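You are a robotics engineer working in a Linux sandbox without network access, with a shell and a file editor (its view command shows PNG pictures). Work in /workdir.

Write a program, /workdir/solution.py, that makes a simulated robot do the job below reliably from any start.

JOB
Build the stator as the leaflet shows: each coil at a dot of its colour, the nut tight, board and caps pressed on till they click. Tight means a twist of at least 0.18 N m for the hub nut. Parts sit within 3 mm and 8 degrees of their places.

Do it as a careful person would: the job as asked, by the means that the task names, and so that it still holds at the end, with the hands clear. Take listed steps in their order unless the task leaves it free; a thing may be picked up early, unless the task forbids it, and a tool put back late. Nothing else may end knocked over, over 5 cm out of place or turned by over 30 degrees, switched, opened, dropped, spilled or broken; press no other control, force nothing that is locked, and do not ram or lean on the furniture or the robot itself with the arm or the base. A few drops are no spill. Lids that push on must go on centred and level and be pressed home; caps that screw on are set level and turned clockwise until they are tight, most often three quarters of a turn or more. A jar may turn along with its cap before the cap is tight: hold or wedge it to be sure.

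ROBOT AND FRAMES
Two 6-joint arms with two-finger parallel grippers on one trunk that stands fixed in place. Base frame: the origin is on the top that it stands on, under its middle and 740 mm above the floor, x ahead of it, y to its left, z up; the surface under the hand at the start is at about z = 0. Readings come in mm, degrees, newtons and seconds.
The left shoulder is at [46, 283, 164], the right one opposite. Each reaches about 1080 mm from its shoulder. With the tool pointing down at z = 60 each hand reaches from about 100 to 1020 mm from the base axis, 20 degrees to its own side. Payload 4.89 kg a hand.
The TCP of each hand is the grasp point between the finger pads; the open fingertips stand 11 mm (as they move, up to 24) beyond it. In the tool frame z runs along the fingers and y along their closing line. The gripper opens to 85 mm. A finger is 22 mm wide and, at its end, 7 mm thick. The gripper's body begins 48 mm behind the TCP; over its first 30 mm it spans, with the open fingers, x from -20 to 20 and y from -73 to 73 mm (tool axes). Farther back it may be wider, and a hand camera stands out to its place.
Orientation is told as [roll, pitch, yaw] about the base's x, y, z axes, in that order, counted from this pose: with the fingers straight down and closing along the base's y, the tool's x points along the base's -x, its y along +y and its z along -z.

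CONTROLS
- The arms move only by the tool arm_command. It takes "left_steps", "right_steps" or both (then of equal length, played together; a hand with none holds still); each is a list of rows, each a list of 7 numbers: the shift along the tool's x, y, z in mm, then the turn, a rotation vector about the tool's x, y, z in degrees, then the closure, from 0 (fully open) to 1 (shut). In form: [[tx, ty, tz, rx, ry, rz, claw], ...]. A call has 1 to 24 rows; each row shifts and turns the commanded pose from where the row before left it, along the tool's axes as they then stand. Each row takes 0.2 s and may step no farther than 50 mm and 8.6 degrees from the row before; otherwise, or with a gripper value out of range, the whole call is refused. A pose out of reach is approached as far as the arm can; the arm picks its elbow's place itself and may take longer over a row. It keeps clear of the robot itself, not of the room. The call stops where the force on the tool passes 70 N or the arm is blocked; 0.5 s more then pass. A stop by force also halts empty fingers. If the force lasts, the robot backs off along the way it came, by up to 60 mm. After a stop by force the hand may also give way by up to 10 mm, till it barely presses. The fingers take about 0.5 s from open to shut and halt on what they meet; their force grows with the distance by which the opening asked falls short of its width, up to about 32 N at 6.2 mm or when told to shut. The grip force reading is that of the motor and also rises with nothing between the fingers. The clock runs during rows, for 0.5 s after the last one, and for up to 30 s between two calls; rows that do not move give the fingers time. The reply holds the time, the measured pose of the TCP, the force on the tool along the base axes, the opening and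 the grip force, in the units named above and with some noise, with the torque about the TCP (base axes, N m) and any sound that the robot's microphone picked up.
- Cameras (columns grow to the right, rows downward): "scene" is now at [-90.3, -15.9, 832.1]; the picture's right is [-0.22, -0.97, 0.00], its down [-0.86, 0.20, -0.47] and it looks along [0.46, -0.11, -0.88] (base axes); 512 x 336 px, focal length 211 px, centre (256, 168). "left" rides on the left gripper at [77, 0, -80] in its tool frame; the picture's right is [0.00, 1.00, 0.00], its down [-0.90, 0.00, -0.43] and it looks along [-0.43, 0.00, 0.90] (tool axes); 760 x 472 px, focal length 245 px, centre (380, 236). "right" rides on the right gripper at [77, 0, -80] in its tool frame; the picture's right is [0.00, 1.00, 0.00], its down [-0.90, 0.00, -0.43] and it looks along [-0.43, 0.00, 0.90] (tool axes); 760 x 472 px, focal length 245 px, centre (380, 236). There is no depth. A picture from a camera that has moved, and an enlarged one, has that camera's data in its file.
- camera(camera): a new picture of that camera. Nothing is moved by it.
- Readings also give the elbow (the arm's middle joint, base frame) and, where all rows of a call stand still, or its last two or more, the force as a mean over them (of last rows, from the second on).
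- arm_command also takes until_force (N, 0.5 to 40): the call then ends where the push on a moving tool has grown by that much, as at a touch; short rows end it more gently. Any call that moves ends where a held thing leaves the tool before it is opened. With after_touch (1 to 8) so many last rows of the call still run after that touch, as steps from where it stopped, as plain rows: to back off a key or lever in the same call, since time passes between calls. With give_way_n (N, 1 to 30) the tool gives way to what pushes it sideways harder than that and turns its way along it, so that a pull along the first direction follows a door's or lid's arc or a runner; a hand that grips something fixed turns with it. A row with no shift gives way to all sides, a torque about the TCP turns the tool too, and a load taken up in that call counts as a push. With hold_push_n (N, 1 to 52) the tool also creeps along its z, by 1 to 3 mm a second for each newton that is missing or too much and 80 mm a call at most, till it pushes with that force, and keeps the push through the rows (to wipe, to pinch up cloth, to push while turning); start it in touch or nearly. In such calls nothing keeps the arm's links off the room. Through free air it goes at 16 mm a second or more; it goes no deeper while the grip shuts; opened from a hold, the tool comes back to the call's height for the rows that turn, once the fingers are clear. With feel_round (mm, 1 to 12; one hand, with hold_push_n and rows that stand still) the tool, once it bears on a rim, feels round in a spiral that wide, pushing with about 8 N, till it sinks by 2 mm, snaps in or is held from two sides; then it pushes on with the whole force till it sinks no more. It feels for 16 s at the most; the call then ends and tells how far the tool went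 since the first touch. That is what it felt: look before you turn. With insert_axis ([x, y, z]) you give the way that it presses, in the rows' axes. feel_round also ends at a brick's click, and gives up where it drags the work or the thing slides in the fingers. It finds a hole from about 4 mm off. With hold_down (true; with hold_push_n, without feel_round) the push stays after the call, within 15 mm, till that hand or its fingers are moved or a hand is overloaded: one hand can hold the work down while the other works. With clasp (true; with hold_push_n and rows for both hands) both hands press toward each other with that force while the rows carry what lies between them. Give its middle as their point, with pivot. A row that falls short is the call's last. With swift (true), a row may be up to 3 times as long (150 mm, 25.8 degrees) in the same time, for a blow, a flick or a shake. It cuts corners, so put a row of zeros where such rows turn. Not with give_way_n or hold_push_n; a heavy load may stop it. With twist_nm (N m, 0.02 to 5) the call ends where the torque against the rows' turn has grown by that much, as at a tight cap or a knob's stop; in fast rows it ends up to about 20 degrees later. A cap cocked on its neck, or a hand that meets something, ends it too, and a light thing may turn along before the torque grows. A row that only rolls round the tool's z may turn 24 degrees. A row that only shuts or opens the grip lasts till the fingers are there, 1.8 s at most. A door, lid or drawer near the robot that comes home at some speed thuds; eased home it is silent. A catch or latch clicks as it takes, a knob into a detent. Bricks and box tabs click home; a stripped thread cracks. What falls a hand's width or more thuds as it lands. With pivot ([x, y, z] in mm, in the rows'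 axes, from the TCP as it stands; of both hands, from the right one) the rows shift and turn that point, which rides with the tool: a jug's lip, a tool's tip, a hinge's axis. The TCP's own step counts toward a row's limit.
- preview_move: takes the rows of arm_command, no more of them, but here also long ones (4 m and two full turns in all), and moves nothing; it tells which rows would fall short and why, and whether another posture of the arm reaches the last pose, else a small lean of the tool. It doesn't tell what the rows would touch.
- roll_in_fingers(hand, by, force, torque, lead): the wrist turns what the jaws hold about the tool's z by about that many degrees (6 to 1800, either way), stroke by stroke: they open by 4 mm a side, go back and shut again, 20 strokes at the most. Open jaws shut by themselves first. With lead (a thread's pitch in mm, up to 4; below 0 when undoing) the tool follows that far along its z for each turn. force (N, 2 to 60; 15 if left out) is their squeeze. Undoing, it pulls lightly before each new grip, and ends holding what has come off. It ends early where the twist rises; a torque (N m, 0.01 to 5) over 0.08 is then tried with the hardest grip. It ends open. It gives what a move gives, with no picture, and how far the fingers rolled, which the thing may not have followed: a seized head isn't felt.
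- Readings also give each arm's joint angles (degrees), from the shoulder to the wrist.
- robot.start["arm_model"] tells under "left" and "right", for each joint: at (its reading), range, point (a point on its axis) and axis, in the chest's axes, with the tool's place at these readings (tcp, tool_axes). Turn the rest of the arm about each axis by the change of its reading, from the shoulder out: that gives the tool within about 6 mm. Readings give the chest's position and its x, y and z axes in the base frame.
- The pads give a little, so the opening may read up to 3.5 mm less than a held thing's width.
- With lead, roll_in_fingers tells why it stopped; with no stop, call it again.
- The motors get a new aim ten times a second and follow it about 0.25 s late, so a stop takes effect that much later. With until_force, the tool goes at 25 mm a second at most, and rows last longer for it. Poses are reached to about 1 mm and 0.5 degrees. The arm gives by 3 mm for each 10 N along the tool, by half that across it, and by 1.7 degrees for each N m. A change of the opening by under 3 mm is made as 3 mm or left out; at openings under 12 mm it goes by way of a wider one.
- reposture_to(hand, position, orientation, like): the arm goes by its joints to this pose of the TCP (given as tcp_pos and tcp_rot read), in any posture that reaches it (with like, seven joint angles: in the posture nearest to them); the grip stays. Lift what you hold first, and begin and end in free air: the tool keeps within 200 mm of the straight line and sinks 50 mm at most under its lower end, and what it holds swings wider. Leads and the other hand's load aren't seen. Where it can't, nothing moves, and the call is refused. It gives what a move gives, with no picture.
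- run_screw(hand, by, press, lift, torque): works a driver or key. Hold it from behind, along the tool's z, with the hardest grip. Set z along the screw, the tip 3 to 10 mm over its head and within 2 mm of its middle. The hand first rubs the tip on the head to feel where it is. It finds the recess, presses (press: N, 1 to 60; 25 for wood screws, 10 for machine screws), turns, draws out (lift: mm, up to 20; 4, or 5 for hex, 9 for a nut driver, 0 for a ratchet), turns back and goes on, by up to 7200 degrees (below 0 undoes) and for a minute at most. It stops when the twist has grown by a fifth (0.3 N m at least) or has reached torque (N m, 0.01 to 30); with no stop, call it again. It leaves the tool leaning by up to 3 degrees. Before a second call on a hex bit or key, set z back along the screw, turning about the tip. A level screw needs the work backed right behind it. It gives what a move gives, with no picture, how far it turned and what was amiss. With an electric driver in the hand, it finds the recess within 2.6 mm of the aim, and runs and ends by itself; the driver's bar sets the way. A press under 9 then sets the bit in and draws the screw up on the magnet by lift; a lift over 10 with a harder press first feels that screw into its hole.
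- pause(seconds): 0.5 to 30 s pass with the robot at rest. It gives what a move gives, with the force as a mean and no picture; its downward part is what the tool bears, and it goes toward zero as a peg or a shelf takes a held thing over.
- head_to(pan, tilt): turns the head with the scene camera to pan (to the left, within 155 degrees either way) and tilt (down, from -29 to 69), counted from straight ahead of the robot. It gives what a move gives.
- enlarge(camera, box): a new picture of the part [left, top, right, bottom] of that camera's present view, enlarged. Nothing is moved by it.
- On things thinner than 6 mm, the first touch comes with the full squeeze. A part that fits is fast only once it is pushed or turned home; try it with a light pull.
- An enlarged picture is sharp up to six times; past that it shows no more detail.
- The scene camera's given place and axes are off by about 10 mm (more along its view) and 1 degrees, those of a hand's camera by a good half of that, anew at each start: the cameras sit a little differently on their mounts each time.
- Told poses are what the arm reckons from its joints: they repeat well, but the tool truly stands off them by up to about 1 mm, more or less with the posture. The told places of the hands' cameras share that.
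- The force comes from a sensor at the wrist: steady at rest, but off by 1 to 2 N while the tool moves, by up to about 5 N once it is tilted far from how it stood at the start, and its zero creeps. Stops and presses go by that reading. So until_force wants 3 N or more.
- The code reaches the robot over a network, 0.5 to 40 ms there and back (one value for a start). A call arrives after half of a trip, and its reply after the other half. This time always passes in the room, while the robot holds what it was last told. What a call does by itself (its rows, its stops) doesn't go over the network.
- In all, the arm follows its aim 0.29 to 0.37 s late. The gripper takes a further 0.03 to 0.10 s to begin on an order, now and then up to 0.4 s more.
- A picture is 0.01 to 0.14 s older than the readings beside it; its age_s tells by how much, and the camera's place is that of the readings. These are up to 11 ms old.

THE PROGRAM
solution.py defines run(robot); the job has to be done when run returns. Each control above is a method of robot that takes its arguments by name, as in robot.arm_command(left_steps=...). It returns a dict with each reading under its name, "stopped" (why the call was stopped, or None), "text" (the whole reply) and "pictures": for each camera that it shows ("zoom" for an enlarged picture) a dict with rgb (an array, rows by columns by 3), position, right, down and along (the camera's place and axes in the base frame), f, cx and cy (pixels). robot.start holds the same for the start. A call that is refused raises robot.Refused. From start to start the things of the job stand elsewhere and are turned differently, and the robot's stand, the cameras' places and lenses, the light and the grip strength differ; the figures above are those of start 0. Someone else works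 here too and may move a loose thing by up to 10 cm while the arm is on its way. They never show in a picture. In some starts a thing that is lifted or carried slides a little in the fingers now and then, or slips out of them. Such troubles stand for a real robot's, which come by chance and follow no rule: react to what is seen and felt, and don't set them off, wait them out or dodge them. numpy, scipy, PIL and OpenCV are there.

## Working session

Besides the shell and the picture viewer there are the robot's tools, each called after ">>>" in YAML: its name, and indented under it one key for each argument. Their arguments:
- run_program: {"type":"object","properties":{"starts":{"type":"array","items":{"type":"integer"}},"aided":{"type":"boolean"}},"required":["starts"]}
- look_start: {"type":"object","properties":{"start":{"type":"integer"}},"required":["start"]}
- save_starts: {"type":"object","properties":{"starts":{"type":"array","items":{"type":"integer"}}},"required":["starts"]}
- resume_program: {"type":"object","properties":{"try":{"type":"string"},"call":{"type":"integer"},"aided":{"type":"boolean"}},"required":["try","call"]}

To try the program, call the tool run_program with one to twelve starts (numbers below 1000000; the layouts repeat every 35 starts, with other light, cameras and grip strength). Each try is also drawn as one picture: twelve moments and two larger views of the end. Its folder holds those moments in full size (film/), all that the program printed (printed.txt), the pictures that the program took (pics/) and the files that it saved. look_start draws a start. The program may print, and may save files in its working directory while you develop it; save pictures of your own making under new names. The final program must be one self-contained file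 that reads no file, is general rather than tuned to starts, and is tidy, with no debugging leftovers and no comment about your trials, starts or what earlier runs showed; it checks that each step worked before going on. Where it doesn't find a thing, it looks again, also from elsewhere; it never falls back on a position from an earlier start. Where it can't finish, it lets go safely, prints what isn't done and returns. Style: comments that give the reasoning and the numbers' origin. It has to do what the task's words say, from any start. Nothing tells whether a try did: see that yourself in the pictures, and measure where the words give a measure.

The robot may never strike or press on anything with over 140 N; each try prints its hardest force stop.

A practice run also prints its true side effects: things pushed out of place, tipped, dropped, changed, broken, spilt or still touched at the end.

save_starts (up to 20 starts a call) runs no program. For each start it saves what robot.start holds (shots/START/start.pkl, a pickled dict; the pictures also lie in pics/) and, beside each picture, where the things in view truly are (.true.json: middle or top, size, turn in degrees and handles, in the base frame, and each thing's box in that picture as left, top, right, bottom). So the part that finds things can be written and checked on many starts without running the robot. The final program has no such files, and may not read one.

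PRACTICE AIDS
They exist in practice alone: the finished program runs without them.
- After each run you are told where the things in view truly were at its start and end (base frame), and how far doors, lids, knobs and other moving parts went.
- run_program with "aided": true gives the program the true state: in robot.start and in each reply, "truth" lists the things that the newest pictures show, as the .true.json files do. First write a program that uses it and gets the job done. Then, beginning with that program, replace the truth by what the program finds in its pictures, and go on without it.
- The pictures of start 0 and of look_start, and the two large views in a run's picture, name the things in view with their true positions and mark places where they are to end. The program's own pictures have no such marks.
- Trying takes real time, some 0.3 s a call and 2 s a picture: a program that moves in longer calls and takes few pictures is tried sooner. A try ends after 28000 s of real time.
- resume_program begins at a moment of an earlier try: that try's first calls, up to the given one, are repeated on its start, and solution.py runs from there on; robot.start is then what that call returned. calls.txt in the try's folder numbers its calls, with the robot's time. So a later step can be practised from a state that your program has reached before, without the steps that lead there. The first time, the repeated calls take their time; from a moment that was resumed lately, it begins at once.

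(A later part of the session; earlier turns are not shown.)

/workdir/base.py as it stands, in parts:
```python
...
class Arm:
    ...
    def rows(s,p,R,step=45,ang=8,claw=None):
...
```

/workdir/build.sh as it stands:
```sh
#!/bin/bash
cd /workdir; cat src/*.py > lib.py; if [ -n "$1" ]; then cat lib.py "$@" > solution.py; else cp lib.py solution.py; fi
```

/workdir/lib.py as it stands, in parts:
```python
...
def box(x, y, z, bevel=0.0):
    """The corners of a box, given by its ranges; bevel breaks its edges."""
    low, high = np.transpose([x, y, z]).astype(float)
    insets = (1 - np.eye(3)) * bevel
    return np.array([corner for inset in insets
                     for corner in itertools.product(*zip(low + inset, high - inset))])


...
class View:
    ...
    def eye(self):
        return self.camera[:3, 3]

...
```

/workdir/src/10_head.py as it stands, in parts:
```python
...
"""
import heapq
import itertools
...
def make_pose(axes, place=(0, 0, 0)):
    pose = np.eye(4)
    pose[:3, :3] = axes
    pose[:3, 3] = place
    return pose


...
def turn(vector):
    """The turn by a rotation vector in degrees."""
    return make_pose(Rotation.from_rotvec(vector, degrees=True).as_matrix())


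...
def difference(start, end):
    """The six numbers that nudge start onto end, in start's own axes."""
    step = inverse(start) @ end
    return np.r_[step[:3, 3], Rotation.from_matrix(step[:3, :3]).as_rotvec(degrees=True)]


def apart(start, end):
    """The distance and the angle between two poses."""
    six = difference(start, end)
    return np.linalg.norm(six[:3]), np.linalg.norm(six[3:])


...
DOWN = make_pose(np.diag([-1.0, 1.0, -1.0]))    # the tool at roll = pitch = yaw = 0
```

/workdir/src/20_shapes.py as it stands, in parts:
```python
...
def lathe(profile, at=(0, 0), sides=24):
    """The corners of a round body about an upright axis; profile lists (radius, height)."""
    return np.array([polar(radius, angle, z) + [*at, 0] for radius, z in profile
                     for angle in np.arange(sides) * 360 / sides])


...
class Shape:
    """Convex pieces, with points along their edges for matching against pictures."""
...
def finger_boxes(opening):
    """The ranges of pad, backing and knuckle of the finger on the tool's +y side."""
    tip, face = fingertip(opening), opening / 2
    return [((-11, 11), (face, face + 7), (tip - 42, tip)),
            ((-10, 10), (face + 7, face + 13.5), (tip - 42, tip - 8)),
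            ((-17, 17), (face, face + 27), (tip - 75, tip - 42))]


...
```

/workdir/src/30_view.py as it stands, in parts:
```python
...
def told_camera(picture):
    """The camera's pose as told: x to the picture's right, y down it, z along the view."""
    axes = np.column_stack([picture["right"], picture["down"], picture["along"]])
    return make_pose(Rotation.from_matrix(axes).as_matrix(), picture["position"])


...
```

View /workdir/start0/pics/000_scene.png

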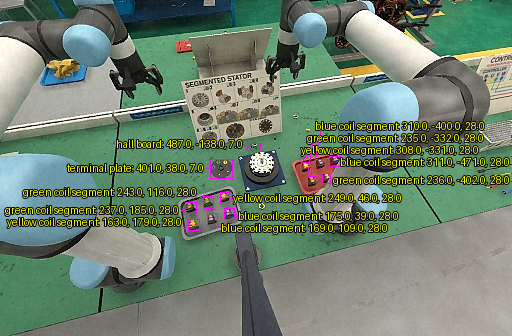

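```bash
cd /workdir && cat base.py && cat fitcaps.py && cat tab.py && cat mont.py && ls runs && ls shots/0 shots/0/pics && cat shots/0/pics/*scene*.true.json | head -c 2500
```

```text
import numpy as np, cv2, pickle
from scipy.spatial.transform import Rotation as Rot
R0=np.diag([-1.,1.,-1.])
def rpy2R(r): return Rot.from_euler('xyz',r,degrees=True).as_matrix()@R0
def R2rpy(R): return Rot.from_matrix(R@R0.T).as_euler('xyz',degrees=True)
class Arm:
    def __init__(s,robot,side):
        s.robot=robot;s.side=side;s.claw=0.;s.upd(robot.start)
    def upd(s,r):
        s.r=r;s.p=np.array(r[s.side+'_tcp_pos'],float);s.R=rpy2R(r[s.side+'_tcp_rot'])
    def rows(s,p,R,step=45,ang=8,claw=None):
        p=np.array(p,float)
        if claw is not None: s.claw=claw
        rv=Rot.from_matrix(s.R.T@R).as_rotvec()
        n=int(max(1,np.ceil(np.linalg.norm(p-s.p)/step),np.ceil(np.degrees(np.linalg.norm(rv))/ang)))
        out=[];Rc=s.R.copy()
        for i in range(n):
            out.append([*(Rc.T@(p-s.p)/n),*np.degrees(rv/n),s.claw]);Rc=Rc@Rot.from_rotvec(rv/n).as_matrix()
        return [[float(x) for x in r] for r in out]
    def go(s,p,R=None,step=45,ang=8,claw=None,**kw):
        rows=s.rows(p,s.R if R is None else R,step,ang,claw)
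        for i in range(0,len(rows),24):
            r=s.robot.arm_command(**{s.side+'_steps':rows[i:i+24]},**kw);s.upd(r)
            if r['stopped']: break
        return r
def down(yaw,pitch=0): return Rot.from_euler('z',yaw,degrees=True).as_matrix()@Rot.from_euler('y',pitch,degrees=True).as_matrix()@R0
def proj(pic,P):
    d=np.asarray(P,float)-pic['position']
    z=d@pic['along']
    return np.stack([pic['cx']+pic['f']*(d@pic['right'])/z,pic['cy']+pic['f']*(d@pic['down'])/z],-1)
CAM=np.array([77.,0,-80]);CAL=np.array([-.43,0,.903]);CDN=np.array([-.903,0,-.43])
def campose(arm):
    return dict(position=arm.p+arm.R@CAM,along=arm.R@CAL,down=arm.R@CDN,right=arm.R@np.array([0,1.,0]),f=244.9,cx=380,cy=236)
SAVED={}
def zoom(arm,P,size,name):
    c=campose(arm);u=proj(c,P);h=max(39.4,c['f']*size/2/((np.array(P)-c['position'])@c['along']));h=min(h,236);w=h*760/472
    u=[np.clip(u[0],w,760-w),np.clip(u[1],h,472-h)]
    r=arm.robot.enlarge(camera=arm.side,box=[int(round(x)) for x in (u[0]-w,u[1]-h,u[0]+w,u[1]+h)])
    p=r['pictures']['zoom'];p['tcp']=arm.p.copy();p['R']=arm.R.copy()
    SAVED[name]=p
    cv2.imwrite(f'z_{name}.png',p['rgb'][:,:,::-1])
    pickle.dump(SAVED,open('saved.pkl','wb'))
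    return p
def viewpose(P,yaw,pitch,dist,row=150):
    R=down(yaw,pitch);d=CAL+CDN*(row-236)/244.9;d/=np.linalg.norm(d)
    return np.array(P,float)-R@(CAM+d*dist),R
def st(arm,tag=''):
    r=arm.r;s=arm.side
    print(tag,'t',r['clock'],'p',r[s+'_tcp_pos'],r[s+'_tcp_rot'],'F',r[s+'_contact_force'],'M',r[s+'_moment'],'w',r[s+'_gripper_width'],r[s+'_grasp_force'],'|',r['stopped'],{k:v for k,v in r.items() if not k.startswith(('left_','right_','chest','head','clock','text','truth','pictures','stopped','right joints','left joints'))})
def cmd(arm,rows,**kw):
    r=arm.robot.arm_command(**{arm.side+'_steps':[[float(x) for x in r] for r in rows]},**kw);arm.upd(r);arm.claw=rows[-1][6];return r
def grip(arm,w,n=1): return cmd(arm,[[0,0,0,0,0,0,1-w/85]]*n)
def settle(arm,p,R,n=2):
    for i in range(n): arm.go(p,R)
TIP=lambda w: np.interp(w,[0,12,22,40,60,85],[24.3,24.5,24.3,22.8,19.2,11])
def servo(arm,p,R,n=5,tol=.2,v=False):
    for i in range(n):
        arm.go(p,R);e=arm.p-p;a=np.degrees(Rot.from_matrix(arm.R@R.T).as_rotvec())
        if v: print('  servo',e.round(1),a.round(1))
        if np.abs(e[:2]).max()<=tol: break
def st(arm,tag=''):
    r=arm.r;s=arm.side
    print(tag,r['clock'],r[s+'_tcp_pos'],r[s+'_tcp_rot'],'F',r[s+'_contact_force'],'M',r[s+'_moment'],'w',r[s+'_gripper_width'],r[s+'_grasp_force'],'|',(r['stopped'] or '')[:90],{k:v for k,v in r.items() if not k.startswith(('left_','right_','chest','head','clock','text','truth','pictures','stopped','right joints','left joints'))} or '')
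from kin import *
import pickle,re,collections
from scipy.optimize import least_squares
o,qa,qb=pickle.load(open('runs/013_start0/pv.pkl','rb'))
X=[];Qs=[];W=[]
for P,B,Q,claw,t in o:
    m=re.search(r'\(row 2: ([^;]*); short by ([\d.]+)',t)
    if m and 'meet' in m[1]: X.append(B+(P-B)/np.linalg.norm(P-B)*float(m[2]));Qs.append(Q);W.append(claw)
q=ik(-1,np.array(X),np.array(Qs));W=np.array(W);k=fk(-1,q);ko=fk(1,np.delete(qb,2))
P0=dict(rb=65,rsh=62,sh1=160,ru=52,rel=58,el1=147,rf=40,rw1=45,w10=-13,rw2=45,rw3=40,rcam=22,camx=82,rbox=18,rl=20,ly=52,rfi=13,fy=20,cw=0,rm=20,mx0=-4,mx1=-155,rfoot=24,foot1=48,footz=100,rdisc=58,mb=12,mm=0,mo=12)
def caps2(k,w,P):
    S,E,W1,W2,W3,n,m,p,R=[k[x] for x in 'S E W1 W2 W3 n m p R'.split()]
    T=lambda x,y,z:p+R[:,:,0]*x+R[:,:,1]*np.reshape(y,(-1,1))+R[:,:,2]*z
    return dict(base=(S-164*UP,S+20*UP,P['rb']),sh=(S+38*n,S+P['sh1']*n,P['rsh']),upper=(S+138*n,E+138*n,P['ru']),elbow=(E+7*n,E+P['el1']*n,P['rel']),fore=(E+7*n,W1+7*n,P['rf']),
      w1=(W1+P['w10']*n,W1+127*n,P['rw1']),w2=(W2-10*m,W2+110*m,P['rw2']),w3=(T(0,0,-262),T(0,0,-110),P['rw3']),cam=(T(50,0,-115),T(P['camx'],0,-100),P['rcam']),box=(T(-42,0,-95),T(-42,0,-112),P['rbox']),
      links=(T(0,-P['ly'],-70),T(0,P['ly'],-70),P['rl']),f1=(T(0,w/2+P['fy'],-40),T(0,w/2+5,0),P['rfi']),f2=(T(0,-w/2-P['fy'],-40),T(0,-w/2-5,0),P['rfi']))
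def dist(v):
    P=dict(zip(P0,v));c=caps2(k,85-W*P['cw'],P);oc=caps2(ko,85,P)
    M=dict(disc=(A([0,0,0.]),A([0,0,5.]),P['rdisc']),foot=(A([-100,0,P['footz']]),A([P['foot1'],0,P['footz']]),P['rfoot']),mast=(A([P['mx0'],0,105.]),A([P['mx1'],0,800.]),P['rm']))
    D={}
    for i in c:
        for j,b,mg in [(j,b,P['mm']) for j,b in M.items()]+[('o'+j,oc[j],P['mo']) for j in('base','sh','upper')]+([(j,c[j],P['mb']) for j in('base','sh','upper')] if i not in('base','sh','upper','elbow','fore') else []):
            D[i,j]=segdist(c[i][0],c[i][1],b[0],b[1])-c[i][2]-b[2]-mg
    return D
v0=np.array(list(P0.values()),float);sg=np.array([60 if n=='cw' else 12 for n in P0])
r=least_squares(lambda v:np.r_[np.min(list(dist(v).values()),0)/3,(v-v0)/sg],v0,loss='soft_l1')
print({n:round(x) for n,x in zip(P0,r.x)})
D=dist(r.x);K=list(D);M=np.array(list(D.values()));a=M.argmin(0);d=M.min(0);print(np.percentile(d,[0,5,25,50,75,95,100]).round(1))
print('; '.join(f'{K[i]} {(a==i).sum()} {np.percentile(d[a==i],[0,50,100]).round()}' for i in set(a) if (a==i).sum()>3))
import json,glob,pickle
for s in range(37):
    th={}
    for c in ('scene','left','right'):
        for t in json.load(open(f'shots/{s}/pics/000_{c}.true.json'))['things']:
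            th[(t['name'],tuple(t['centre']))]=t
    d=pickle.load(open(f'shots/{s}/start.pkl','rb'))
    o=[]
    n=0
    for (nm,c),t in sorted(th.items()):
        if 'coil' in nm: n+=1; continue
        o.append(f"{nm.replace(' terminal cap','').replace('terminal ','').replace('hall ','').replace('hub ','').replace('brass ','')}({c[0]:.0f},{c[1]:.0f}{',T%d'%t['tilt'] if t['tilt'] else ''})")
    print(s,n,' '.join(o))
names={}
for f in glob.glob('shots/*/pics/*.true.json'):
    for t in json.load(open(f))['things']:
        names.setdefault(t['name'],set()).add((tuple(t['size']),t['tilt'],tuple(t['foot_top_z']),tuple(k for k in t if k not in('name','centre','size','yaw','tilt','foot_top_z','box'))))
for k,v in names.items(): print(k,v)
import sys,cv2,numpy as np
# mont.py out cols scale crop(0/1) files...
out,cols,sc,crop=sys.argv[1],int(sys.argv[2]),float(sys.argv[3]),int(sys.argv[4])
ims=[]
for f in sys.argv[5:]:
    im=cv2.imread(f)
    if im is None: print('missing',f); continue
    if crop:
        h,w=im.shape[:2]; c=min(w,int(h*1.15)); im=im[:,(w-c)//2:(w+c)//2]
    im=cv2.resize(im,None,fx=sc,fy=sc,interpolation=cv2.INTER_AREA if sc<1 else cv2.INTER_CUBIC)
    cv2.putText(im,f.split('/')[-1][:-4],(4,16),0,.5,(255,0,255),2)
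    ims.append(im)
H=max(i.shape[0] for i in ims);W=max(i.shape[1] for i in ims)
rows=(len(ims)+cols-1)//cols
o=np.zeros((rows*H,cols*W,3),np.uint8)
for k,i in enumerate(ims): o[k//cols*H:k//cols*H+i.shape[0],k%cols*W:k%cols*W+i.shape[1]]=i
cv2.imwrite('/workdir/v/'+out+'.png',o)
002_start1
004_start0
005_start0
006_start0
007_start0
008_start1
009_start0
010_start0
011_start0
012_start0
013_start0
shots/0:
pics
start.pkl

shots/0/pics:
000_left.json
000_left.png
000_left.true.json
000_right.json
000_right.png
000_right.true.json
000_scene.json
000_scene.png
000_scene.true.json
{"time_s": 0.0, "things": [{"name": "yellow coil segment", "centre": [163.0, 179.0, 28.0], "size": [36.0, 36.0, 48.0], "yaw": -178.0, "tilt": 0, "foot_top_z": [4.0, 52.0], "box": [188, 219, 199, 230]}, {"name": "yellow coil segment", "centre": [308.0, -331.0, 28.0], "size": [36.0, 36.0, 48.0], "yaw": -177.0, "tilt": 0, "foot_top_z": [4.0, 52.0], "box": [301, 162, 311, 173]}, {"name": "green coil segment", "centre": [243.0, 116.0, 28.0], "size": [36.0, 36.0, 48.0], "yaw": -175.0, "tilt": 0, "foot_top_z": [4.0, 52.0], "box": [203, 196, 213, 208]}, {"name": "green coil segment", "centre": [236.0, -402.0, 28.0], "size": [36.0, 36.0, 48.0], "yaw": 179.0, "tilt": 0, "foot_top_z": [4.0, 52.0], "box": [322, 173, 330, 183]}, {"name": "blue coil segment", "centre": [175.0, 39.0, 28.0], "size": [36.0, 36.0, 48.0], "yaw": -172.0, "tilt": 0, "foot_top_z": [4.0, 52.0], "box": [224, 208, 234, 219]}, {"name": "blue coil segment", "centre": [311.0, -471.0, 28.0], "size": [36.0, 36.0, 48.0], "yaw": -178.0, "tilt": 0, "foot_top_z": [4.0, 52.0], "box": [329, 156, 340, 166]}, {"name": "yellow coil segment", "centre": [249.0, 46.0, 28.0], "size": [36.0, 36.0, 48.0], "yaw": -176.0, "tilt": 0, "foot_top_z": [4.0, 52.0],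 "box": [220, 192, 229, 203]}, {"name": "green coil segment", "centre": [237.0, 185.0, 28.0], "size": [36.0, 36.0, 48.0], "yaw": -173.0, "tilt": 0, "foot_top_z": [4.0, 52.0], "box": [185, 202, 196, 213]}, {"name": "green coil segment", "centre": [235.0, -332.0, 28.0], "size": [36.0, 36.0, 48.0], "yaw": -179.0, "tilt": 0, "foot_top_z": [4.0, 52.0], "box": [307, 176, 317, 187]}, {"name": "blue coil segment", "centre": [169.0, 109.0, 28.0], "size": [36.0, 36.0, 48.0], "yaw": -177.0, "tilt": 0, "foot_top_z": [4.0, 52.0], "box": [207, 213, 217, 225]}, {"name": "blue coil segment", "centre": [310.0, -400.0, 28.0], "size": [36.0, 36.0, 48.0], "yaw": -176.0, "tilt": 0, "foot_top_z": [4.0, 52.0], "box": [315, 159, 325, 169]}, {"name": "terminal plate", "centre": [401.0, 38.0, 7.0], "size": [100.0, 100.0, 14.0], "yaw": 14.0, "tilt": 0, "foot_top_z": [0.0, 14.0], "box": [210, 159, 232, 178]}, {"name": "hall board", "centre": [487.0, -138.0, 7.0], "size": [20.0, 54.0, 15.0], "yaw": -28.0, "tilt": 0, "foot_top_z": [0.0, 15.0], "box": [249, 143, 260, 149]}, {"name": "yellow terminal cap", "centre": [519.0, -428.0, 7.0], "size": [13.0, 13.0, 21.0], "yaw": 63.0, "tilt": 90, "foot_top_z": [0.0, 13.0]}, {"name": "green terminal cap", "centre": [508.0, -251.0, 11.0], "size": [13.0, 1
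```

```bash
cd /workdir && python tab.py | cut -c1-260; python mont.py a 3 1.0 0 shots/1/pics/000_scene.png shots/10/pics/000_scene.png shots/14/pics/000_scene.png shots/32/pics/000_scene.png shots/2/pics/000_scene.png shots/3/pics/000_scene.png shots/4/pics/000_scene.png shots/5/pics/000_scene.png shots/6/pics/000_scene.png
```

```text
0 11 blue(390,-359,T90) green(508,-251) board(487,-138) plate(401,38) yellow(519,-428,T90)
1 12 spacer(-91,210) board(-53,-377) nut(41,289) plate(47,-255)
2 12 spacer(351,-537) board(495,252) plate(422,109) yellow(424,-367,T90)
3 12 spacer(490,-305) board(459,371) plate(446,163) yellow(366,-165,T90)
4 12 green(416,-266,T90) board(513,240) plate(478,139) yellow(421,-336,T90)
5 12 spacer(481,-128) board(500,57) plate(527,267) yellow(529,-193,T90)
6 12 spacer(486,31) board(498,262) plate(483,138) yellow(488,-314,T90)
7 12 spacer(490,-1) board(530,327) plate(483,198) yellow(409,-232,T90)
8 12 green(430,-191,T90) board(401,219) plate(416,99) yellow(477,-282,T90)
9 11 spacer(442,186) green(486,-28,T90) board(420,232) plate(516,409) yellow(479,-197,T90)
10 12 board(-53,-253) segment tray(232,-223) stator hub(150,40) plate(16,-147)
11 12 spacer(563,-417) board(443,243) plate(480,45) yellow(388,-398,T90)
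12 11 spacer(472,-334) green(461,-137,T90) board(514,320) plate(449,150) yellow(430,-284,T90)
13 12 spacer(485,-171) board(566,150) plate(424,54) yellow(504,-263,T90)
14 12 board(84,-300) plate(44,-154)
15 12 spacer(413,-324) board(518,166) plate(445,12) yellow(462,-392,T90)
16 12 spacer(358,-546) board(410,242) plate(449,95) yellow(453,-375)
17 12 spacer(126,-228) board(454,255) plate(480,149) yellow(501,-171,T90)
18 12 spacer(329,-472) board(473,328) plate(469,221) yellow(464,-341,T90)
19 12 green(457,-214,T90) board(401,109) plate(498,-100) yellow(474,-427,T90)
20 12 spacer(514,61) board(422,361) plate(487,253) yellow(443,-205,T90)
21 12 spacer(517,-360) board(508,101) plate(542,206) yellow(505,-161,T90)
22 12 spacer(207,-95) board(475,296) plate(462,170) yellow(506,-189,T90)
23 12 spacer(520,-233) board(391,250) plate(407,94) yellow(392,-379,T90)
24 12 spacer(216,-44) board(442,293) plate(488,199) yellow(407,-314,T90)
25 12 green(518,-168,T90) board(500,213) plate(447,29) yellow(428,-353,T90)
26 12 green(454,-194,T90) board(462,286) plate(414,75) yellow(465,-397,T90)
27 12 spacer(521,-88) board(503,158) plate(397,111) yellow(559,-373,T90)
28 12 green(455,80,T90) board(420,225) plate(517,321) yellow(426,-134,T90)
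29 12 spacer(550,12) board(414,333) plate(485,184) yellow(443,-199,T90)
30 12 spacer(494,56) board(443,289) plate(481,172) yellow(476,-371,T90)
31 12 spacer(498,-172) board(440,54) plate(469,234) yellow(465,-359,T90)
32 12 spacer(151,377) board(-58,-320) plate(28,-154) yellow(150,218,T90)
33 12 spacer(476,-8) board(609,199) plate(467,131) yellow(501,-245,T90)
34 10 blue(482,-418,T90) spacer(471,-358) green(447,-280) board(415,128) plate(470,29) yellow(470,-543,T90)
35 11 blue(390,-359,T90) green(508,-251) board(487,-138) plate(401,38) yellow(519,-428,T90)
36 11 spacer(-91,210) board(-53,-377) segment tray(265,-314) plate(47,-255)
yellow coil segment {((36.0, 36.0, 48.0), 0, (4.0, 52.0), ())}
green coil segment {((36.0, 36.0, 48.0), 0, (4.0, 52.0), ())}
blue coil segment {((36.0, 36.0, 48.0), 0, (4.0, 52.0), ())}
terminal plate {((100.0, 100.0, 14.0), 0, (0.0, 14.0), ())}
brass spacer {((23.0, 23.0, 12.0), 0, (0.0, 12.0), ())}
hall board {((20.0, 54.0, 15.0), 0, (0.0, 15.0), ())}
yellow terminal cap {((13.0, 13.0, 21.0), 0, (0.0, 21.0), ()), ((13.0, 13.0, 21.0), 90, (0.0, 13.0), ())}
green terminal cap {((13.0, 13.0, 21.0), 0, (0.0, 21.0), ()), ((13.0, 13.0, 21.0), 90, (0.0, 13.0), ())}
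blue terminal cap {((13.0, 13.0, 21.0), 90, (0.0, 13.0), ())}
segment tray {((230.0, 160.0, 18.0), 0, (0.0, 18.0), ())}
stator hub {((104.0, 104.0, 99.0), 0, (13.0, 112.0), ())}
hub nut {((25.0, 22.0, 11.0), 0, (0.0, 11.0), ())}
```

View /workdir/v/a.png

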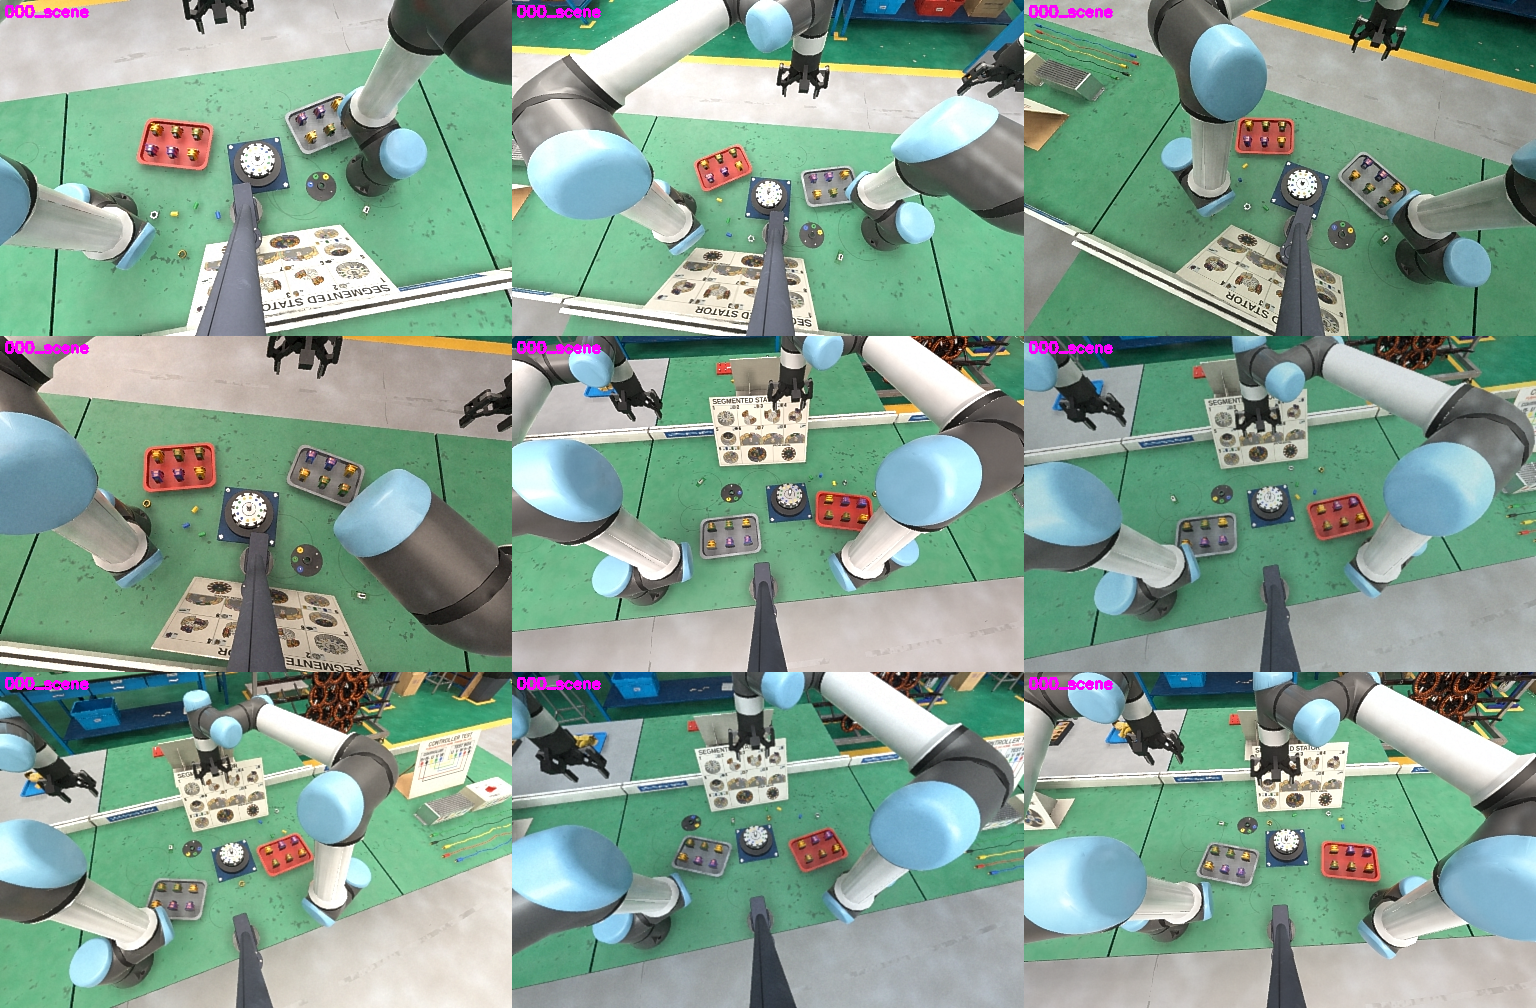

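```bash
cd /workdir && ls runs/007_start0 runs/009_start0 runs/010_start0 | tr '\n' ' '; python mont.py a 3 0.85 1 runs/007_start0/z_hub0.png runs/007_start0/z_hub5.png runs/007_start0/z_hub6.png runs/007_start0/z_shaft0.png runs/007_start0/z_board0.png runs/007_start0/z_board1.png
```

```text
runs/007_start0: calls.txt film film.png pics printed.txt saved.pkl solution.py z_board0.png z_board1.png z_cap0.png z_cap1.png z_coil0.png z_coil1.png z_coil2.png z_coil3.png z_coil4.png z_gcap0.png z_hub0.png z_hub1.png z_hub2.png z_hub3.png z_hub4.png z_hub5.png z_hub6.png z_leaf1.png z_leaf2.png z_leaf3.png z_nut0.png z_nut1.png z_plate0.png z_plate1.png z_shaft0.png z_shaft1.png z_shaft2.png z_shaft3.png z_shaft4.png z_shaft5.png z_shaft6.png z_spacer0.png z_ycap0.png z_ycap1.png  runs/009_start0: calls.txt film film.png pics printed.txt saved.pkl solution.py z_done.png z_fing0.png z_fing40.png z_held0.png z_held1.png z_held2.png z_held3.png z_held4.png z_pre.png  runs/010_start0: calls.txt film film.png pics printed.txt saved.pkl solution.py z_board.png z_board2.png z_cap.png z_cap2.png z_end.png z_nut.png z_nut2.png z_nut30.png z_nut31.png z_nut32.png z_plate.png z_plate2.png z_spacer.png 
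```

View /workdir/v/a.png

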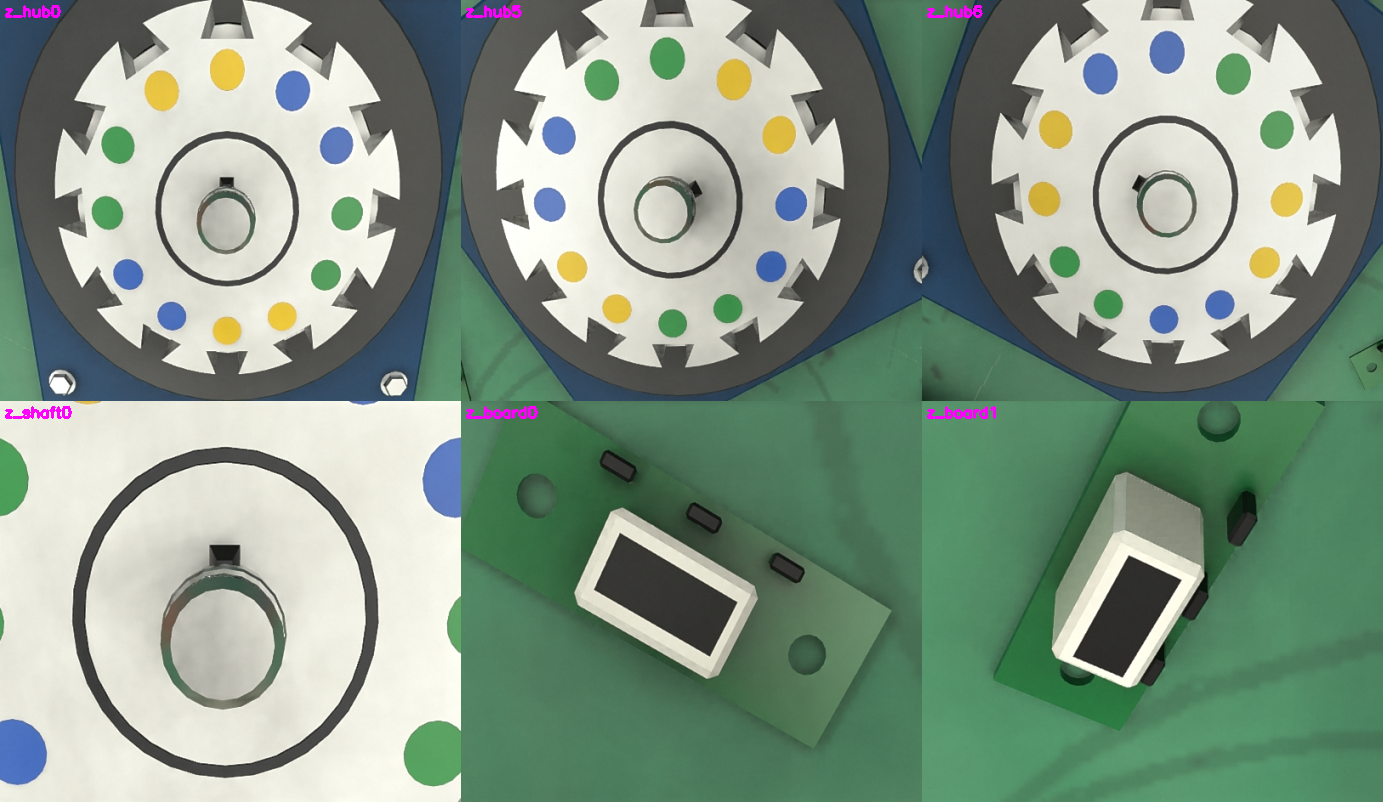

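```bash
cd /workdir && cat > src/40_body.py <<'EOF'
# ---------------------------------------------------------------------------------------------
# The robot's body
# ---------------------------------------------------------------------------------------------

SIDES = {"left": 1, "right": -1}
UPPER_ARM, FOREARM, WRIST_OFFSET, WRIST, HAND = 425, 392, 134, 100, 242     # from arm_model
# arm_model's ranges less a few degrees, and less the stretched elbow and the straight wrist,
# where the joints could not follow the rows.
JOINT_RANGES = np.array([(-167, 167), (-92, 109), (15, 161), (-63, 270), (25, 155), (-171, 171)])

# The links as capsules, sized to where preview_move says that the robot would meet itself:
# base, shoulder, upper arm, elbow, forearm, three wrist links, camera, box, knuckles, fingers.
LINK_RADII = np.array([62, 63, 60, 61, 40, 54, 49, 39, 13, 21, 16, 12, 12])
HAND_LINKS = np.array([[(0, 0, -262), (0, 0, -110)], [(50, 0, -115), (87, 0, -100)],
                       [(-42, 0, -95), (-42, 0, -112)], [(0, -61, -70), (0, 61, -70)],
                       [(0, 67, -40), (0, 47, 0)], [(0, -67, -40), (0, -47, 0)]])
OWN_PAIRS = np.array([(outer, inner) for outer in range(5, 13) for inner in range(3)]
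                     + [(outer, 4) for outer in range(8, 13)]).T
LINK_MARGIN = 22                        # what the robot itself keeps between two links
MAST = np.array([[(-4, 0, 105), (-186, 0, 800)], [(0, 0, 0), (0, 0, 5)]])      # pole and base
MAST_RADII = np.array([22, 63])


def shoulder(side):
    return np.array([60, 420 * side, 164.0])


def arm_plane(side, bearing):
    """The level directions along and across the plane that an arm bends in."""
    ahead = np.column_stack([np.cos(bearing), np.sin(bearing), np.zeros_like(bearing)])
    return ahead, side * np.cross(ahead, Z)


def forward(side, joints):
    """For rows of six joint angles: the tool's poses and the two ends of each link."""
    q = np.radians(np.atleast_2d(joints)).T[:, :, None]
    ahead, across = arm_plane(side, -side * q[0, :, 0])

    def leaning(angle):
        return ahead * np.sin(angle) + Z * np.cos(angle)

    root = shoulder(side) + 0 * ahead
    elbow = root + UPPER_ARM * leaning(q[1])
    first = elbow + FOREARM * leaning(q[1] + q[2])
    second = first + WRIST_OFFSET * across
    swivel = leaning(q[1] + q[2] - q[3] + np.pi / 2)
    z = across * np.cos(q[4]) + leaning(q[1] + q[2] - q[3] + np.pi) * np.sin(q[4])
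    x = -swivel * np.cos(q[5]) + side * np.cross(z, swivel) * np.sin(q[5])
    poses = np.tile(np.eye(4), (len(x), 1, 1))
    poses[:, :3] = np.stack([x, np.cross(z, x), z, second + WRIST * swivel + HAND * z], 2)
    arm = [(root * [1, 1, 0], root + 20 * Z), (root + 38 * across, root + 149 * across),
           (root + 138 * across, elbow + 138 * across), (elbow + 7 * across, elbow + 159 * across),
           (elbow + 7 * across, first + 7 * across), (first - 13 * across, first + 127 * across),
           (second - 10 * swivel, second + 110 * swivel)]
    hand = carry(poses, HAND_LINKS.reshape(-1, 3)).reshape(len(x), -1, 2, 3)
    return poses, np.concatenate([np.transpose(arm, (2, 0, 1, 3)), hand], 1)


def backward(side, poses):
    """The joint angles for tool poses, in the posture that the arms start in (elbow up, wrist
    unflipped); NaN where there are none."""
    poses = np.reshape(poses, (-1, 4, 4))
    x, z = poses[:, :3, 0], poses[:, :3, 2]
    wrist = poses[:, :3, 3] - HAND * z - shoulder(side)
    with np.errstate(invalid="ignore"):
        bearing = (np.arctan2(wrist[:, 1], wrist[:, 0])
                   + side * np.arcsin(WRIST_OFFSET / np.hypot(wrist[:, 0], wrist[:, 1])))
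        ahead, across = arm_plane(side, bearing)
        lean = np.arctan2((z * ahead).sum(1), z[:, 2]) - np.pi / 2
        swivel = ahead * np.sin(lean)[:, None] + Z * np.cos(lean)[:, None]
        out, up = ((wrist - WRIST * swivel) * ahead).sum(1), (wrist - WRIST * swivel)[:, 2]
        bend = np.arccos((out ** 2 + up ** 2 - UPPER_ARM ** 2 - FOREARM ** 2)
                         / (2 * UPPER_ARM * FOREARM))
        lift = np.arctan2(out, up) - np.arctan2(FOREARM * np.sin(bend),
                                                UPPER_ARM + FOREARM * np.cos(bend))
        joints = np.column_stack([
            -side * bearing, lift, bend, lift + bend + np.pi / 2 - lean,
            np.arccos((z * across).sum(1)),
            np.arctan2(side * (x * np.cross(z, swivel)).sum(1), -(x * swivel).sum(1))])
        lowest = JOINT_RANGES.mean(1) - 180
        return (np.degrees(joints) - lowest) % 360 + lowest


def carry(poses, points):
    """The same points under each of many poses."""
    return points @ poses[:, :3, :3].transpose(0, 2, 1) + poses[:, None, :3, 3]


def segment_gaps(first, second):
    """The distances between line segments, each given by its two ends."""
    def dot(a, b):
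        return np.einsum("...i,...i->...", a, b)

    u, v = first[..., 1, :] - first[..., 0, :], second[..., 1, :] - second[..., 0, :]
    w = first[..., 0, :] - second[..., 0, :]
    uu, uv, vv, uw, vw = dot(u, u), dot(u, v), dot(v, v), dot(u, w), dot(v, w)
    s = np.clip((uv * vw - vv * uw) / (uu * vv - uv * uv + 1e-6), 0, 1)
    t = np.clip((uv * s + vw) / vv, 0, 1)
    s = np.clip((uv * t - uw) / uu, 0, 1)
    return np.linalg.norm(w + s[..., None] * u - t[..., None] * v, axis=-1)


def body_clearance(side, joints, links, other_links):
    """For each posture, the room left between the arm and the rest of the robot; below 0 the
    robot would not go there."""
    outer, inner = OWN_PAIRS
    own = (segment_gaps(links[:, outer], links[:, inner])
           - LINK_RADII[outer] - LINK_RADII[inner] - LINK_MARGIN)
    fixed = np.concatenate([MAST, other_links])
    radii = np.r_[MAST_RADII, LINK_RADII + LINK_MARGIN]
    rest = segment_gaps(links[:, 1:, None], fixed) - LINK_RADII[1:, None] - radii
    # Over its own shoulder, the smallest step of the wrist would swing the arm round.
    ahead = arm_plane(side, np.radians(-side * joints[:, 0]))[0]
    out = ((links[:, 7, 0] - shoulder(side)) * ahead).sum(1)
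    allowed = ((joints >= JOINT_RANGES[:, 0]) & (joints <= JOINT_RANGES[:, 1])).all(1) & (out > 80)
    return np.where(allowed, np.minimum(own.min(1), rest.min((1, 2))), -np.inf)


@functools.lru_cache
def hand_points(opening):
    """Points on the edges of fingers, knuckles, palm, camera and the box opposite to it."""
    blocks = [box(*ranges) * [1, side, 1] for ranges in finger_boxes(opening) for side in (1, -1)]
    fingers = Shape([("hand", block) for block in blocks]).points[::3]
    body = Shape([("hand", box((-20, 20), (-73, 73), (-80, -48))),
                  ("hand", lathe([(38, -130), (38, -76)], sides=8)),
                  ("hand", box((58, 104), (-24, 24), (-122, -74))),
                  ("hand", box((-58, -30), (-22, 22), (-124, -80)))]).points[::8]
    return np.vstack([fingers, body])


EOF
sed -i 's/^import heapq$/import functools/' src/10_head.py
./build.sh; cat > t2.py <<'EOF'
from dev import *
w=[]
for s in range(37):
    d=pickle.load(open(f'shots/{s}/start.pkl','rb'))
    for n,side in SIDES.items():
        q=np.delete(d[n+'_joint angles'],2);P,L=forward(side,q)
        T=make_pose(Rotation.from_euler('xyz',d[n+'_tcp_rot'],degrees=True).as_matrix(),d[n+'_tcp_pos'])@DOWN
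        w.append((*(P[0,:3,3]-T[:3,3]),apart(P[0],T)[1],np.abs(backward(side,T)-q).max(),*T[:3,3],*d[n+'_tcp_rot'],d[n+'_gripper_width']))
w=np.array(w);print(w.min(0),w.max(0),sep='\n')
print(len(hand_points(30)))
q=np.tile(q,(50,1));t=time.time();P,L=forward(side,q);print(body_clearance(side,q,L,forward(-side,q[0])[1][0])[0],time.time()-t)
print(d.keys()); print({k:v for k,v in d['pictures']['scene'].items() if k!='rgb'})
EOF
python t2.py
```

```text
[  -0.63   -0.74   -0.99    0.      0.01  311.8  -783.5   289.     -0.1    -0.1    -0.2    85.  ]
[  0.5    0.61   0.91   0.17   0.12 638.6  644.5  396.6    0.2    0.1    0.1   85.3 ]
645
89.20223915155046 0.0014066696166992188
dict_keys(['stopped', 'text', 'clock', 'left_tcp_pos', 'left_tcp_rot', 'left_contact_force', 'left_moment', 'left_gripper_width', 'left_grasp_force', 'left_joint angles', 'left_elbow', 'right_tcp_pos', 'right_tcp_rot', 'right_contact_force', 'right_moment', 'right_gripper_width', 'right_grasp_force', 'right_joint angles', 'right_elbow', 'chest position', 'chest axes', 'head pan, tilt', 'pictures', 'arm_model'])
{'position': array([-94.2,   1.8, 827.4]), 'right': array([ 0.03, -1.  ,  0.  ]), 'down': array([-0.91, -0.03, -0.41]), 'along': array([ 0.41,  0.01, -0.91]), 'f': 235.7, 'cx': 256.0, 'cy': 168.0, 'age_s': 0.024}
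```

```bash
cd /workdir && cat > t2.py <<'EOF'
from dev import *
np.set_printoptions(precision=5)
S=pickle.load(open('runs/007_start0/saved.pkl','rb'))
o=[]
for n,p in S.items():
    o.append(difference(make_pose(p['R'],p['tcp']),told_camera(p)@turn(Z*-90)))
print(p['right'],p['position'],p['f'],p['cx'],p['cy'],p.keys())
np.set_printoptions(precision=2)
o=np.array(o);print(o.mean(0),o.std(0));print(o[:12])
o=[]
for s in range(0,37,4):
    d=pickle.load(open(f'shots/{s}/start.pkl','rb'))
    for n in SIDES:
        T=make_pose(Rotation.from_euler('xyz',d[n+'_tcp_rot'],degrees=True).as_matrix(),d[n+'_tcp_pos'])@DOWN
        print(s,n,difference(T,told_camera(d['pictures'][n])@turn(Z*-90)),d['pictures'][n]['f'])
EOF
python t2.py; tail -5 runs/010_start0/calls.txt | cut -c1-200
```

```text
[-1.     -0.0018  0.0072] [ 180.1 -105.5  175.2] 1463.3 394.9 860.4 dict_keys(['position', 'right', 'down', 'along', 'f', 'cx', 'cy', 'age_s', 'rgb', 'tcp', 'R'])
[ 76.02  -0.3  -79.83  -0.04 -25.47   0.03] [0.18 0.24 0.6  0.05 0.07 0.04]
[[ 76.12   0.12 -79.68   0.05 -25.44   0.07]
 [ 76.18   0.22 -79.6    0.04 -25.47   0.07]
 [ 76.18   0.22 -79.6    0.03 -25.49   0.06]
 [ 76.24  -0.54 -79.77  -0.1  -25.45  -0.02]
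 [ 76.34  -0.54 -79.77  -0.11 -25.46  -0.02]
 [ 76.    -0.34 -80.27  -0.03 -25.36   0.03]
 [ 75.95  -0.34 -80.36  -0.02 -25.36   0.02]
 [ 75.91  -0.52 -79.7   -0.11 -25.51   0.08]
 [ 75.96  -0.44 -79.73  -0.12 -25.51   0.07]
 [ 76.3   -0.34 -80.1   -0.04 -25.58   0.02]
 [ 76.23  -0.39 -80.06  -0.05 -25.58   0.  ]
 [ 76.11  -0.67 -79.93  -0.06 -25.56  -0.02]]
0 left [ 76.1    0.6  -79.3   -0.02 -25.42   0.04] 244.9
0 right [ 76.    -0.2  -80.    -0.04 -25.39   0.05] 244.9
4 left [ 76.3    0.3  -79.5   -0.05 -25.47   0.11] 244.9
4 right [ 76.1   -0.47 -79.9   -0.08 -25.48   0.07] 244.9
8 left [ 76.4    0.   -79.4    0.03 -25.56  -0.15] 244.9
8 right [ 76.2    0.   -79.6    0.01 -25.61  -0.1 ] 244.9
12 left [ 76.1    0.2  -79.3   -0.03 -25.59   0.1 ] 244.9
12 right [ 75.86  -0.2  -79.93  -0.03 -25.56   0.08] 244.9
16 left [ 76.2    0.4  -79.2   -0.   -25.51  -0.01] 244.9
16 right [ 76.14  -0.54 -79.67  -0.03 -25.57  -0.03] 244.9
20 left [ 76.6    0.2  -79.2    0.   -25.56   0.03] 244.9
20 right [ 76.3   -0.4  -80.2   -0.02 -25.58   0.01] 244.9
24 left [ 76.04   0.2  -79.17  -0.05 -25.55  -0.03] 244.9
24 right [ 75.9   -0.1  -80.1   -0.02 -25.52   0.02] 244.9
28 left [ 75.7    0.5  -78.3    0.01 -25.49  -0.07] 244.9
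28 right [ 76.3    0.08 -79.9    0.06 -25.51  -0.03] 244.9
32 left [ 76.2    0.5  -79.3    0.04 -25.55   0.11] 244.9
32 right [ 78.06  -0.   -79.14   0.02 -25.59   0.06] 244.9
36 left [ 76.     0.4  -79.3   -0.06 -25.45  -0.05] 244.9
36 right [ 75.86  -0.33 -80.03  -0.   -25.42  -0.07] 244.9
107 283.9 s enlarge
108 285.9 s arm_command
109 287.4 s arm_command
110 288.7 s arm_command
111 288.8 s enlarge
```

```bash
cd /workdir && cat > t2.py <<'EOF'
from dev import *
for run in ('007_start0','010_start0'):
  S=pickle.load(open(f'runs/{run}/saved.pkl','rb'))
  for n,p in S.items():
    T=make_pose(p['R'],p['tcp']);d=difference(T,told_camera(p)@turn(Z*-90))-[76.1,0,-79.8,0,-25.5,0]
    print(f'{n:8s}',p['tcp'],Rotation.from_matrix(p['R']@DOWN[:3,:3]).as_euler('xyz',degrees=True).round(),'tool',d[:3],'base',p['R']@d[:3])
EOF
python t2.py
```

```text
leaf1    [480.  -99.6 260.4] [  0. -40.  -0.] tool [0.02 0.12 0.12] base [ 0.07  0.12 -0.11]
leaf2    [480.  -99.6 260.4] [  0. -40.  -0.] tool [0.08 0.22 0.2 ] base [ 0.07  0.22 -0.21]
leaf3    [480.  -99.6 260.4] [  0. -40.  -0.] tool [0.08 0.22 0.2 ] base [ 0.07  0.22 -0.21]
hub0     [ 414.7 -141.3  159.4] [-0.  0.  0.] tool [ 0.14 -0.54  0.03] base [-0.14 -0.54 -0.03]
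shaft0   [ 414.7 -141.3  159.4] [-0.  0.  0.] tool [ 0.24 -0.54  0.03] base [-0.24 -0.54 -0.03]
hub1     [ 343.9 -141.5  209.3] [  0. -30.   0.] tool [-0.1  -0.34 -0.47] base [-0.15 -0.34  0.46]
shaft1   [ 343.9 -141.5  209.3] [  0. -30.   0.] tool [-0.15 -0.34 -0.56] base [-0.15 -0.34  0.56]
hub2     [ 344.9 -140.1  208.7] [ -0. -30.  60.] tool [-0.19 -0.52  0.1 ] base [ 0.56 -0.08  0.01]
shaft2   [ 344.9 -140.1  208.7] [ -0. -30.  60.] tool [-0.14 -0.44  0.07] base [ 0.46 -0.08  0.01]
hub3     [ 343.3 -139.9  208.3] [  0. -30. 120.] tool [ 0.2  -0.34 -0.3 ] base [ 0.46 -0.11  0.16]
shaft3   [ 343.3 -139.9  208.3] [  0. -30. 120.] tool [ 0.13 -0.39 -0.26] base [ 0.46 -0.01  0.16]
hub4     [308.9 -80.4 160.2] [  0.  -0. 120.] tool [ 0.01 -0.67 -0.13] base [0.58 0.33 0.13]
shaft4   [308.9 -80.4 160.2] [  0.  -0. 120.] tool [-0.04 -0.58 -0.03] base [0.48 0.33 0.03]
hub5     [379.3 -79.5 159.5] [ 0.  0. 60.] tool [-0.29 -0.16 -0.2 ] base [0.28 0.17 0.2 ]
shaft5   [379.3 -79.5 159.5] [ 0.  0. 60.] tool [-0.32 -0.02 -0.2 ] base [0.18 0.27 0.2 ]
hub6     [ 379.9 -202.1  159.6] [ -0.   0. -60.] tool [-0.07 -0.51 -0.1 ] base [-0.41 -0.31  0.1 ]
shaft6   [ 379.9 -202.1  159.6] [ -0.   0. -60.] tool [ 0.02 -0.46 -0.1 ] base [-0.41 -0.21  0.1 ]
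coil0    [ 378.5 -332.   117.7] [-0.  0.  0.] tool [-0.   -0.09 -0.1 ] base [ 0.   -0.09  0.1 ]
coil1    [ 320.3 -331.1  149.2] [ -0. -27.   0.] tool [-0.24 -0.4  -0.2 ] base [ 0.12 -0.39  0.29]
coil2    [ 320.3 -331.3  149. ] [  0. -27.   1.] tool [-0.41 -0.24 -0.21] base [ 0.27 -0.24  0.37]
coil3    [ 307.5 -260.5  118.1] [ 0.  0. 90.] tool [-0.06 -0.2  -0.17] base [0.2  0.06 0.17]
coil4    [ 312.8 -333.8  158.3] [  0. -35. 150.] tool [-0.06 -0.69 -0.43] base [0.52 0.5  0.38]
cap0     [ 460.4 -359.2   97.1] [ 0.  0. -0.] tool [-0.22 -0.25 -0.14] base [ 0.22 -0.25  0.14]
cap1     [ 390.  -352.3  121.1] [ -0. -35.  90.] tool [ 0.05 -0.16 -0.15] base [ 0.16 -0.13  0.09]
ycap0    [ 590.5 -428.1   76.6] [ 0. -0.  0.] tool [-0.14 -0.27 -0.13] base [ 0.14 -0.27  0.13]
ycap1    [ 528.  -410.9  105.9] [ -0. -35.  63.] tool [-0.08 -0.01 -0.18] base [-0.01 -0.03  0.19]
gcap0    [ 578.7 -251.3   92.6] [-0. -1.  0.] tool [-0.65 -0.23  3.24] base [ 0.72 -0.23 -3.22]
nut0     [ 692.  -362.3  141.5] [ 6. -3.  2.] tool [-0.15  0.08 -0.58] base [0.12 0.02 0.59]
nut1     [ 653.6 -363.6  102.4] [ -2. -25.   0.] tool [ 0.27 -0.31 -0.02] base [-0.26 -0.31 -0.08]
board0   [ 558.5 -137.6   85.3] [0. 0. 0.] tool [-0.02 -0.47  0.17] base [ 0.02 -0.47 -0.17]
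board1   [ 486.5 -131.4  119.6] [ -0. -35.  90.] tool [-0.19 -0.5   0.02] base [0.51 0.17 0.09]
plate0   [451.4  89.3  94.8] [ 0.  0. 45.] tool [-0.16 -0.28 -0.1 ] base [ 0.31 -0.09  0.1 ]
plate1   [400.4  32.  134.9] [ -0. -35.  90.] tool [-0.14 -0.44 -0.22] base [ 0.44 -0.02  0.26]
spacer0  [179.  -29.8  95. ] [ 0.  0. 90.] tool [-0.12 -0.55 -0.14] base [0.55 0.12 0.14]
plate    [ 349.9 -139.8  143.4] [   0.    0. -180.] tool [-0.06 -0.13 -0.27] base [-0.06  0.13  0.27]
plate2   [ 349.7 -139.6  180.1] [  0.   0. 180.] tool [-0.16 -0.19 -0.17] base [-0.16  0.19  0.17]
spacer   [ 350.3 -139.9  142.2] [-0.  0. 90.] tool [-0.04 -0.34 -0.07] base [0.34 0.04 0.07]
nut      [ 350.2 -140.2  141.5] [ 0.  0. 90.] tool [-0.1  -0.43  0.1 ] base [ 0.43  0.1  -0.1 ]
nut2     [ 349.5 -139.8  137.2] [ 0.  0. 90.] tool [-0.1  -0.47 -0.2 ] base [0.47 0.1  0.2 ]
nut30    [ 349.5 -140.1  131.6] [   1.   -0. -130.] tool [-0.12 -0.16 -0.17] base [-0.2   0.01  0.17]
nut31    [ 349.8 -140.   128. ] [   1.   -0. -129.] tool [-0.1  -0.47  0.09] base [-0.43  0.23 -0.1 ]
nut32    [ 349.3 -139.2  127.2] [ -0.  -1. -53.] tool [ 0.15 -0.27 -0.1 ] base [-0.31 -0.04  0.1 ]
board    [ 378.9 -139.8  112.1] [  0.   0. 180.] tool [-0.02 -0.39 -0.04] base [-0.02  0.39  0.03]
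board2   [ 379.3 -140.2  108. ] [  0.  -0. 180.] tool [-0.28 -0.53 -0.27] base [-0.28  0.53  0.27]
cap      [ 313.3 -140.   122.6] [ 0.  0. -0.] tool [-0.06 -0.41 -0.37] base [ 0.06 -0.41  0.37]
cap2     [ 313.9 -139.   111.1] [0. 0. 0.] tool [-0.1 -0.3 -0.4] base [ 0.1 -0.3  0.4]
end      [ 390.  -139.7  159.9] [ -0. -20.   0.] tool [ 0.09 -0.31  0.  ] base [-0.08 -0.31 -0.03]
```

```bash
cd /workdir && ls runs/008_start1 runs/008_start1/pics runs/002_start1/pics runs/004_start0/pics runs/005_start0/pics| tr '\n' ' '; python mont.py a 2 1.5 0 shots/1/pics/000_scene.png shots/10/pics/000_scene.png shots/14/pics/000_scene.png shots/0/pics/000_scene.png
```

```text
runs/002_start1/pics: 000_left.json 000_left.png 000_right.json 000_right.png 000_scene.json 000_scene.png  runs/004_start0/pics: 000_left.json 000_left.png 000_right.json 000_right.png 000_scene.json 000_scene.png 003_right.json 003_right.png 004_zoom.json 004_zoom.png 005_zoom.json 005_zoom.png 006_zoom.json 006_zoom.png 007_zoom.json 007_zoom.png 008_zoom.json 008_zoom.png  runs/005_start0/pics: 000_left.json 000_left.png 000_right.json 000_right.png 000_scene.json 000_scene.png 003_right.json 003_right.png 004_zoom.json 004_zoom.png 005_zoom.json 005_zoom.png 006_zoom.json 006_zoom.png 007_zoom.json 007_zoom.png 008_zoom.json 008_zoom.png 009_zoom.json 009_zoom.png 010_zoom.json 010_zoom.png 011_zoom.json 011_zoom.png 012_zoom.json 012_zoom.png 013_zoom.json 013_zoom.png 014_zoom.json 014_zoom.png 015_zoom.json 015_zoom.png 016_zoom.json 016_zoom.png 017_zoom.json 017_zoom.png 018_zoom.json 018_zoom.png 019_zoom.json 019_zoom.png 023_right.json 023_right.png  runs/008_start1: calls.txt film film.png pics printed.txt solution.py  runs/008_start1/pics: 000_left.json 000_left.png 000_right.json 000_right.png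 000_scene.json 000_scene.png 013_left.json 013_left.png 016_left.json 016_left.png 018_scene.json 018_scene.png 020_scene.json 020_scene.png 
```

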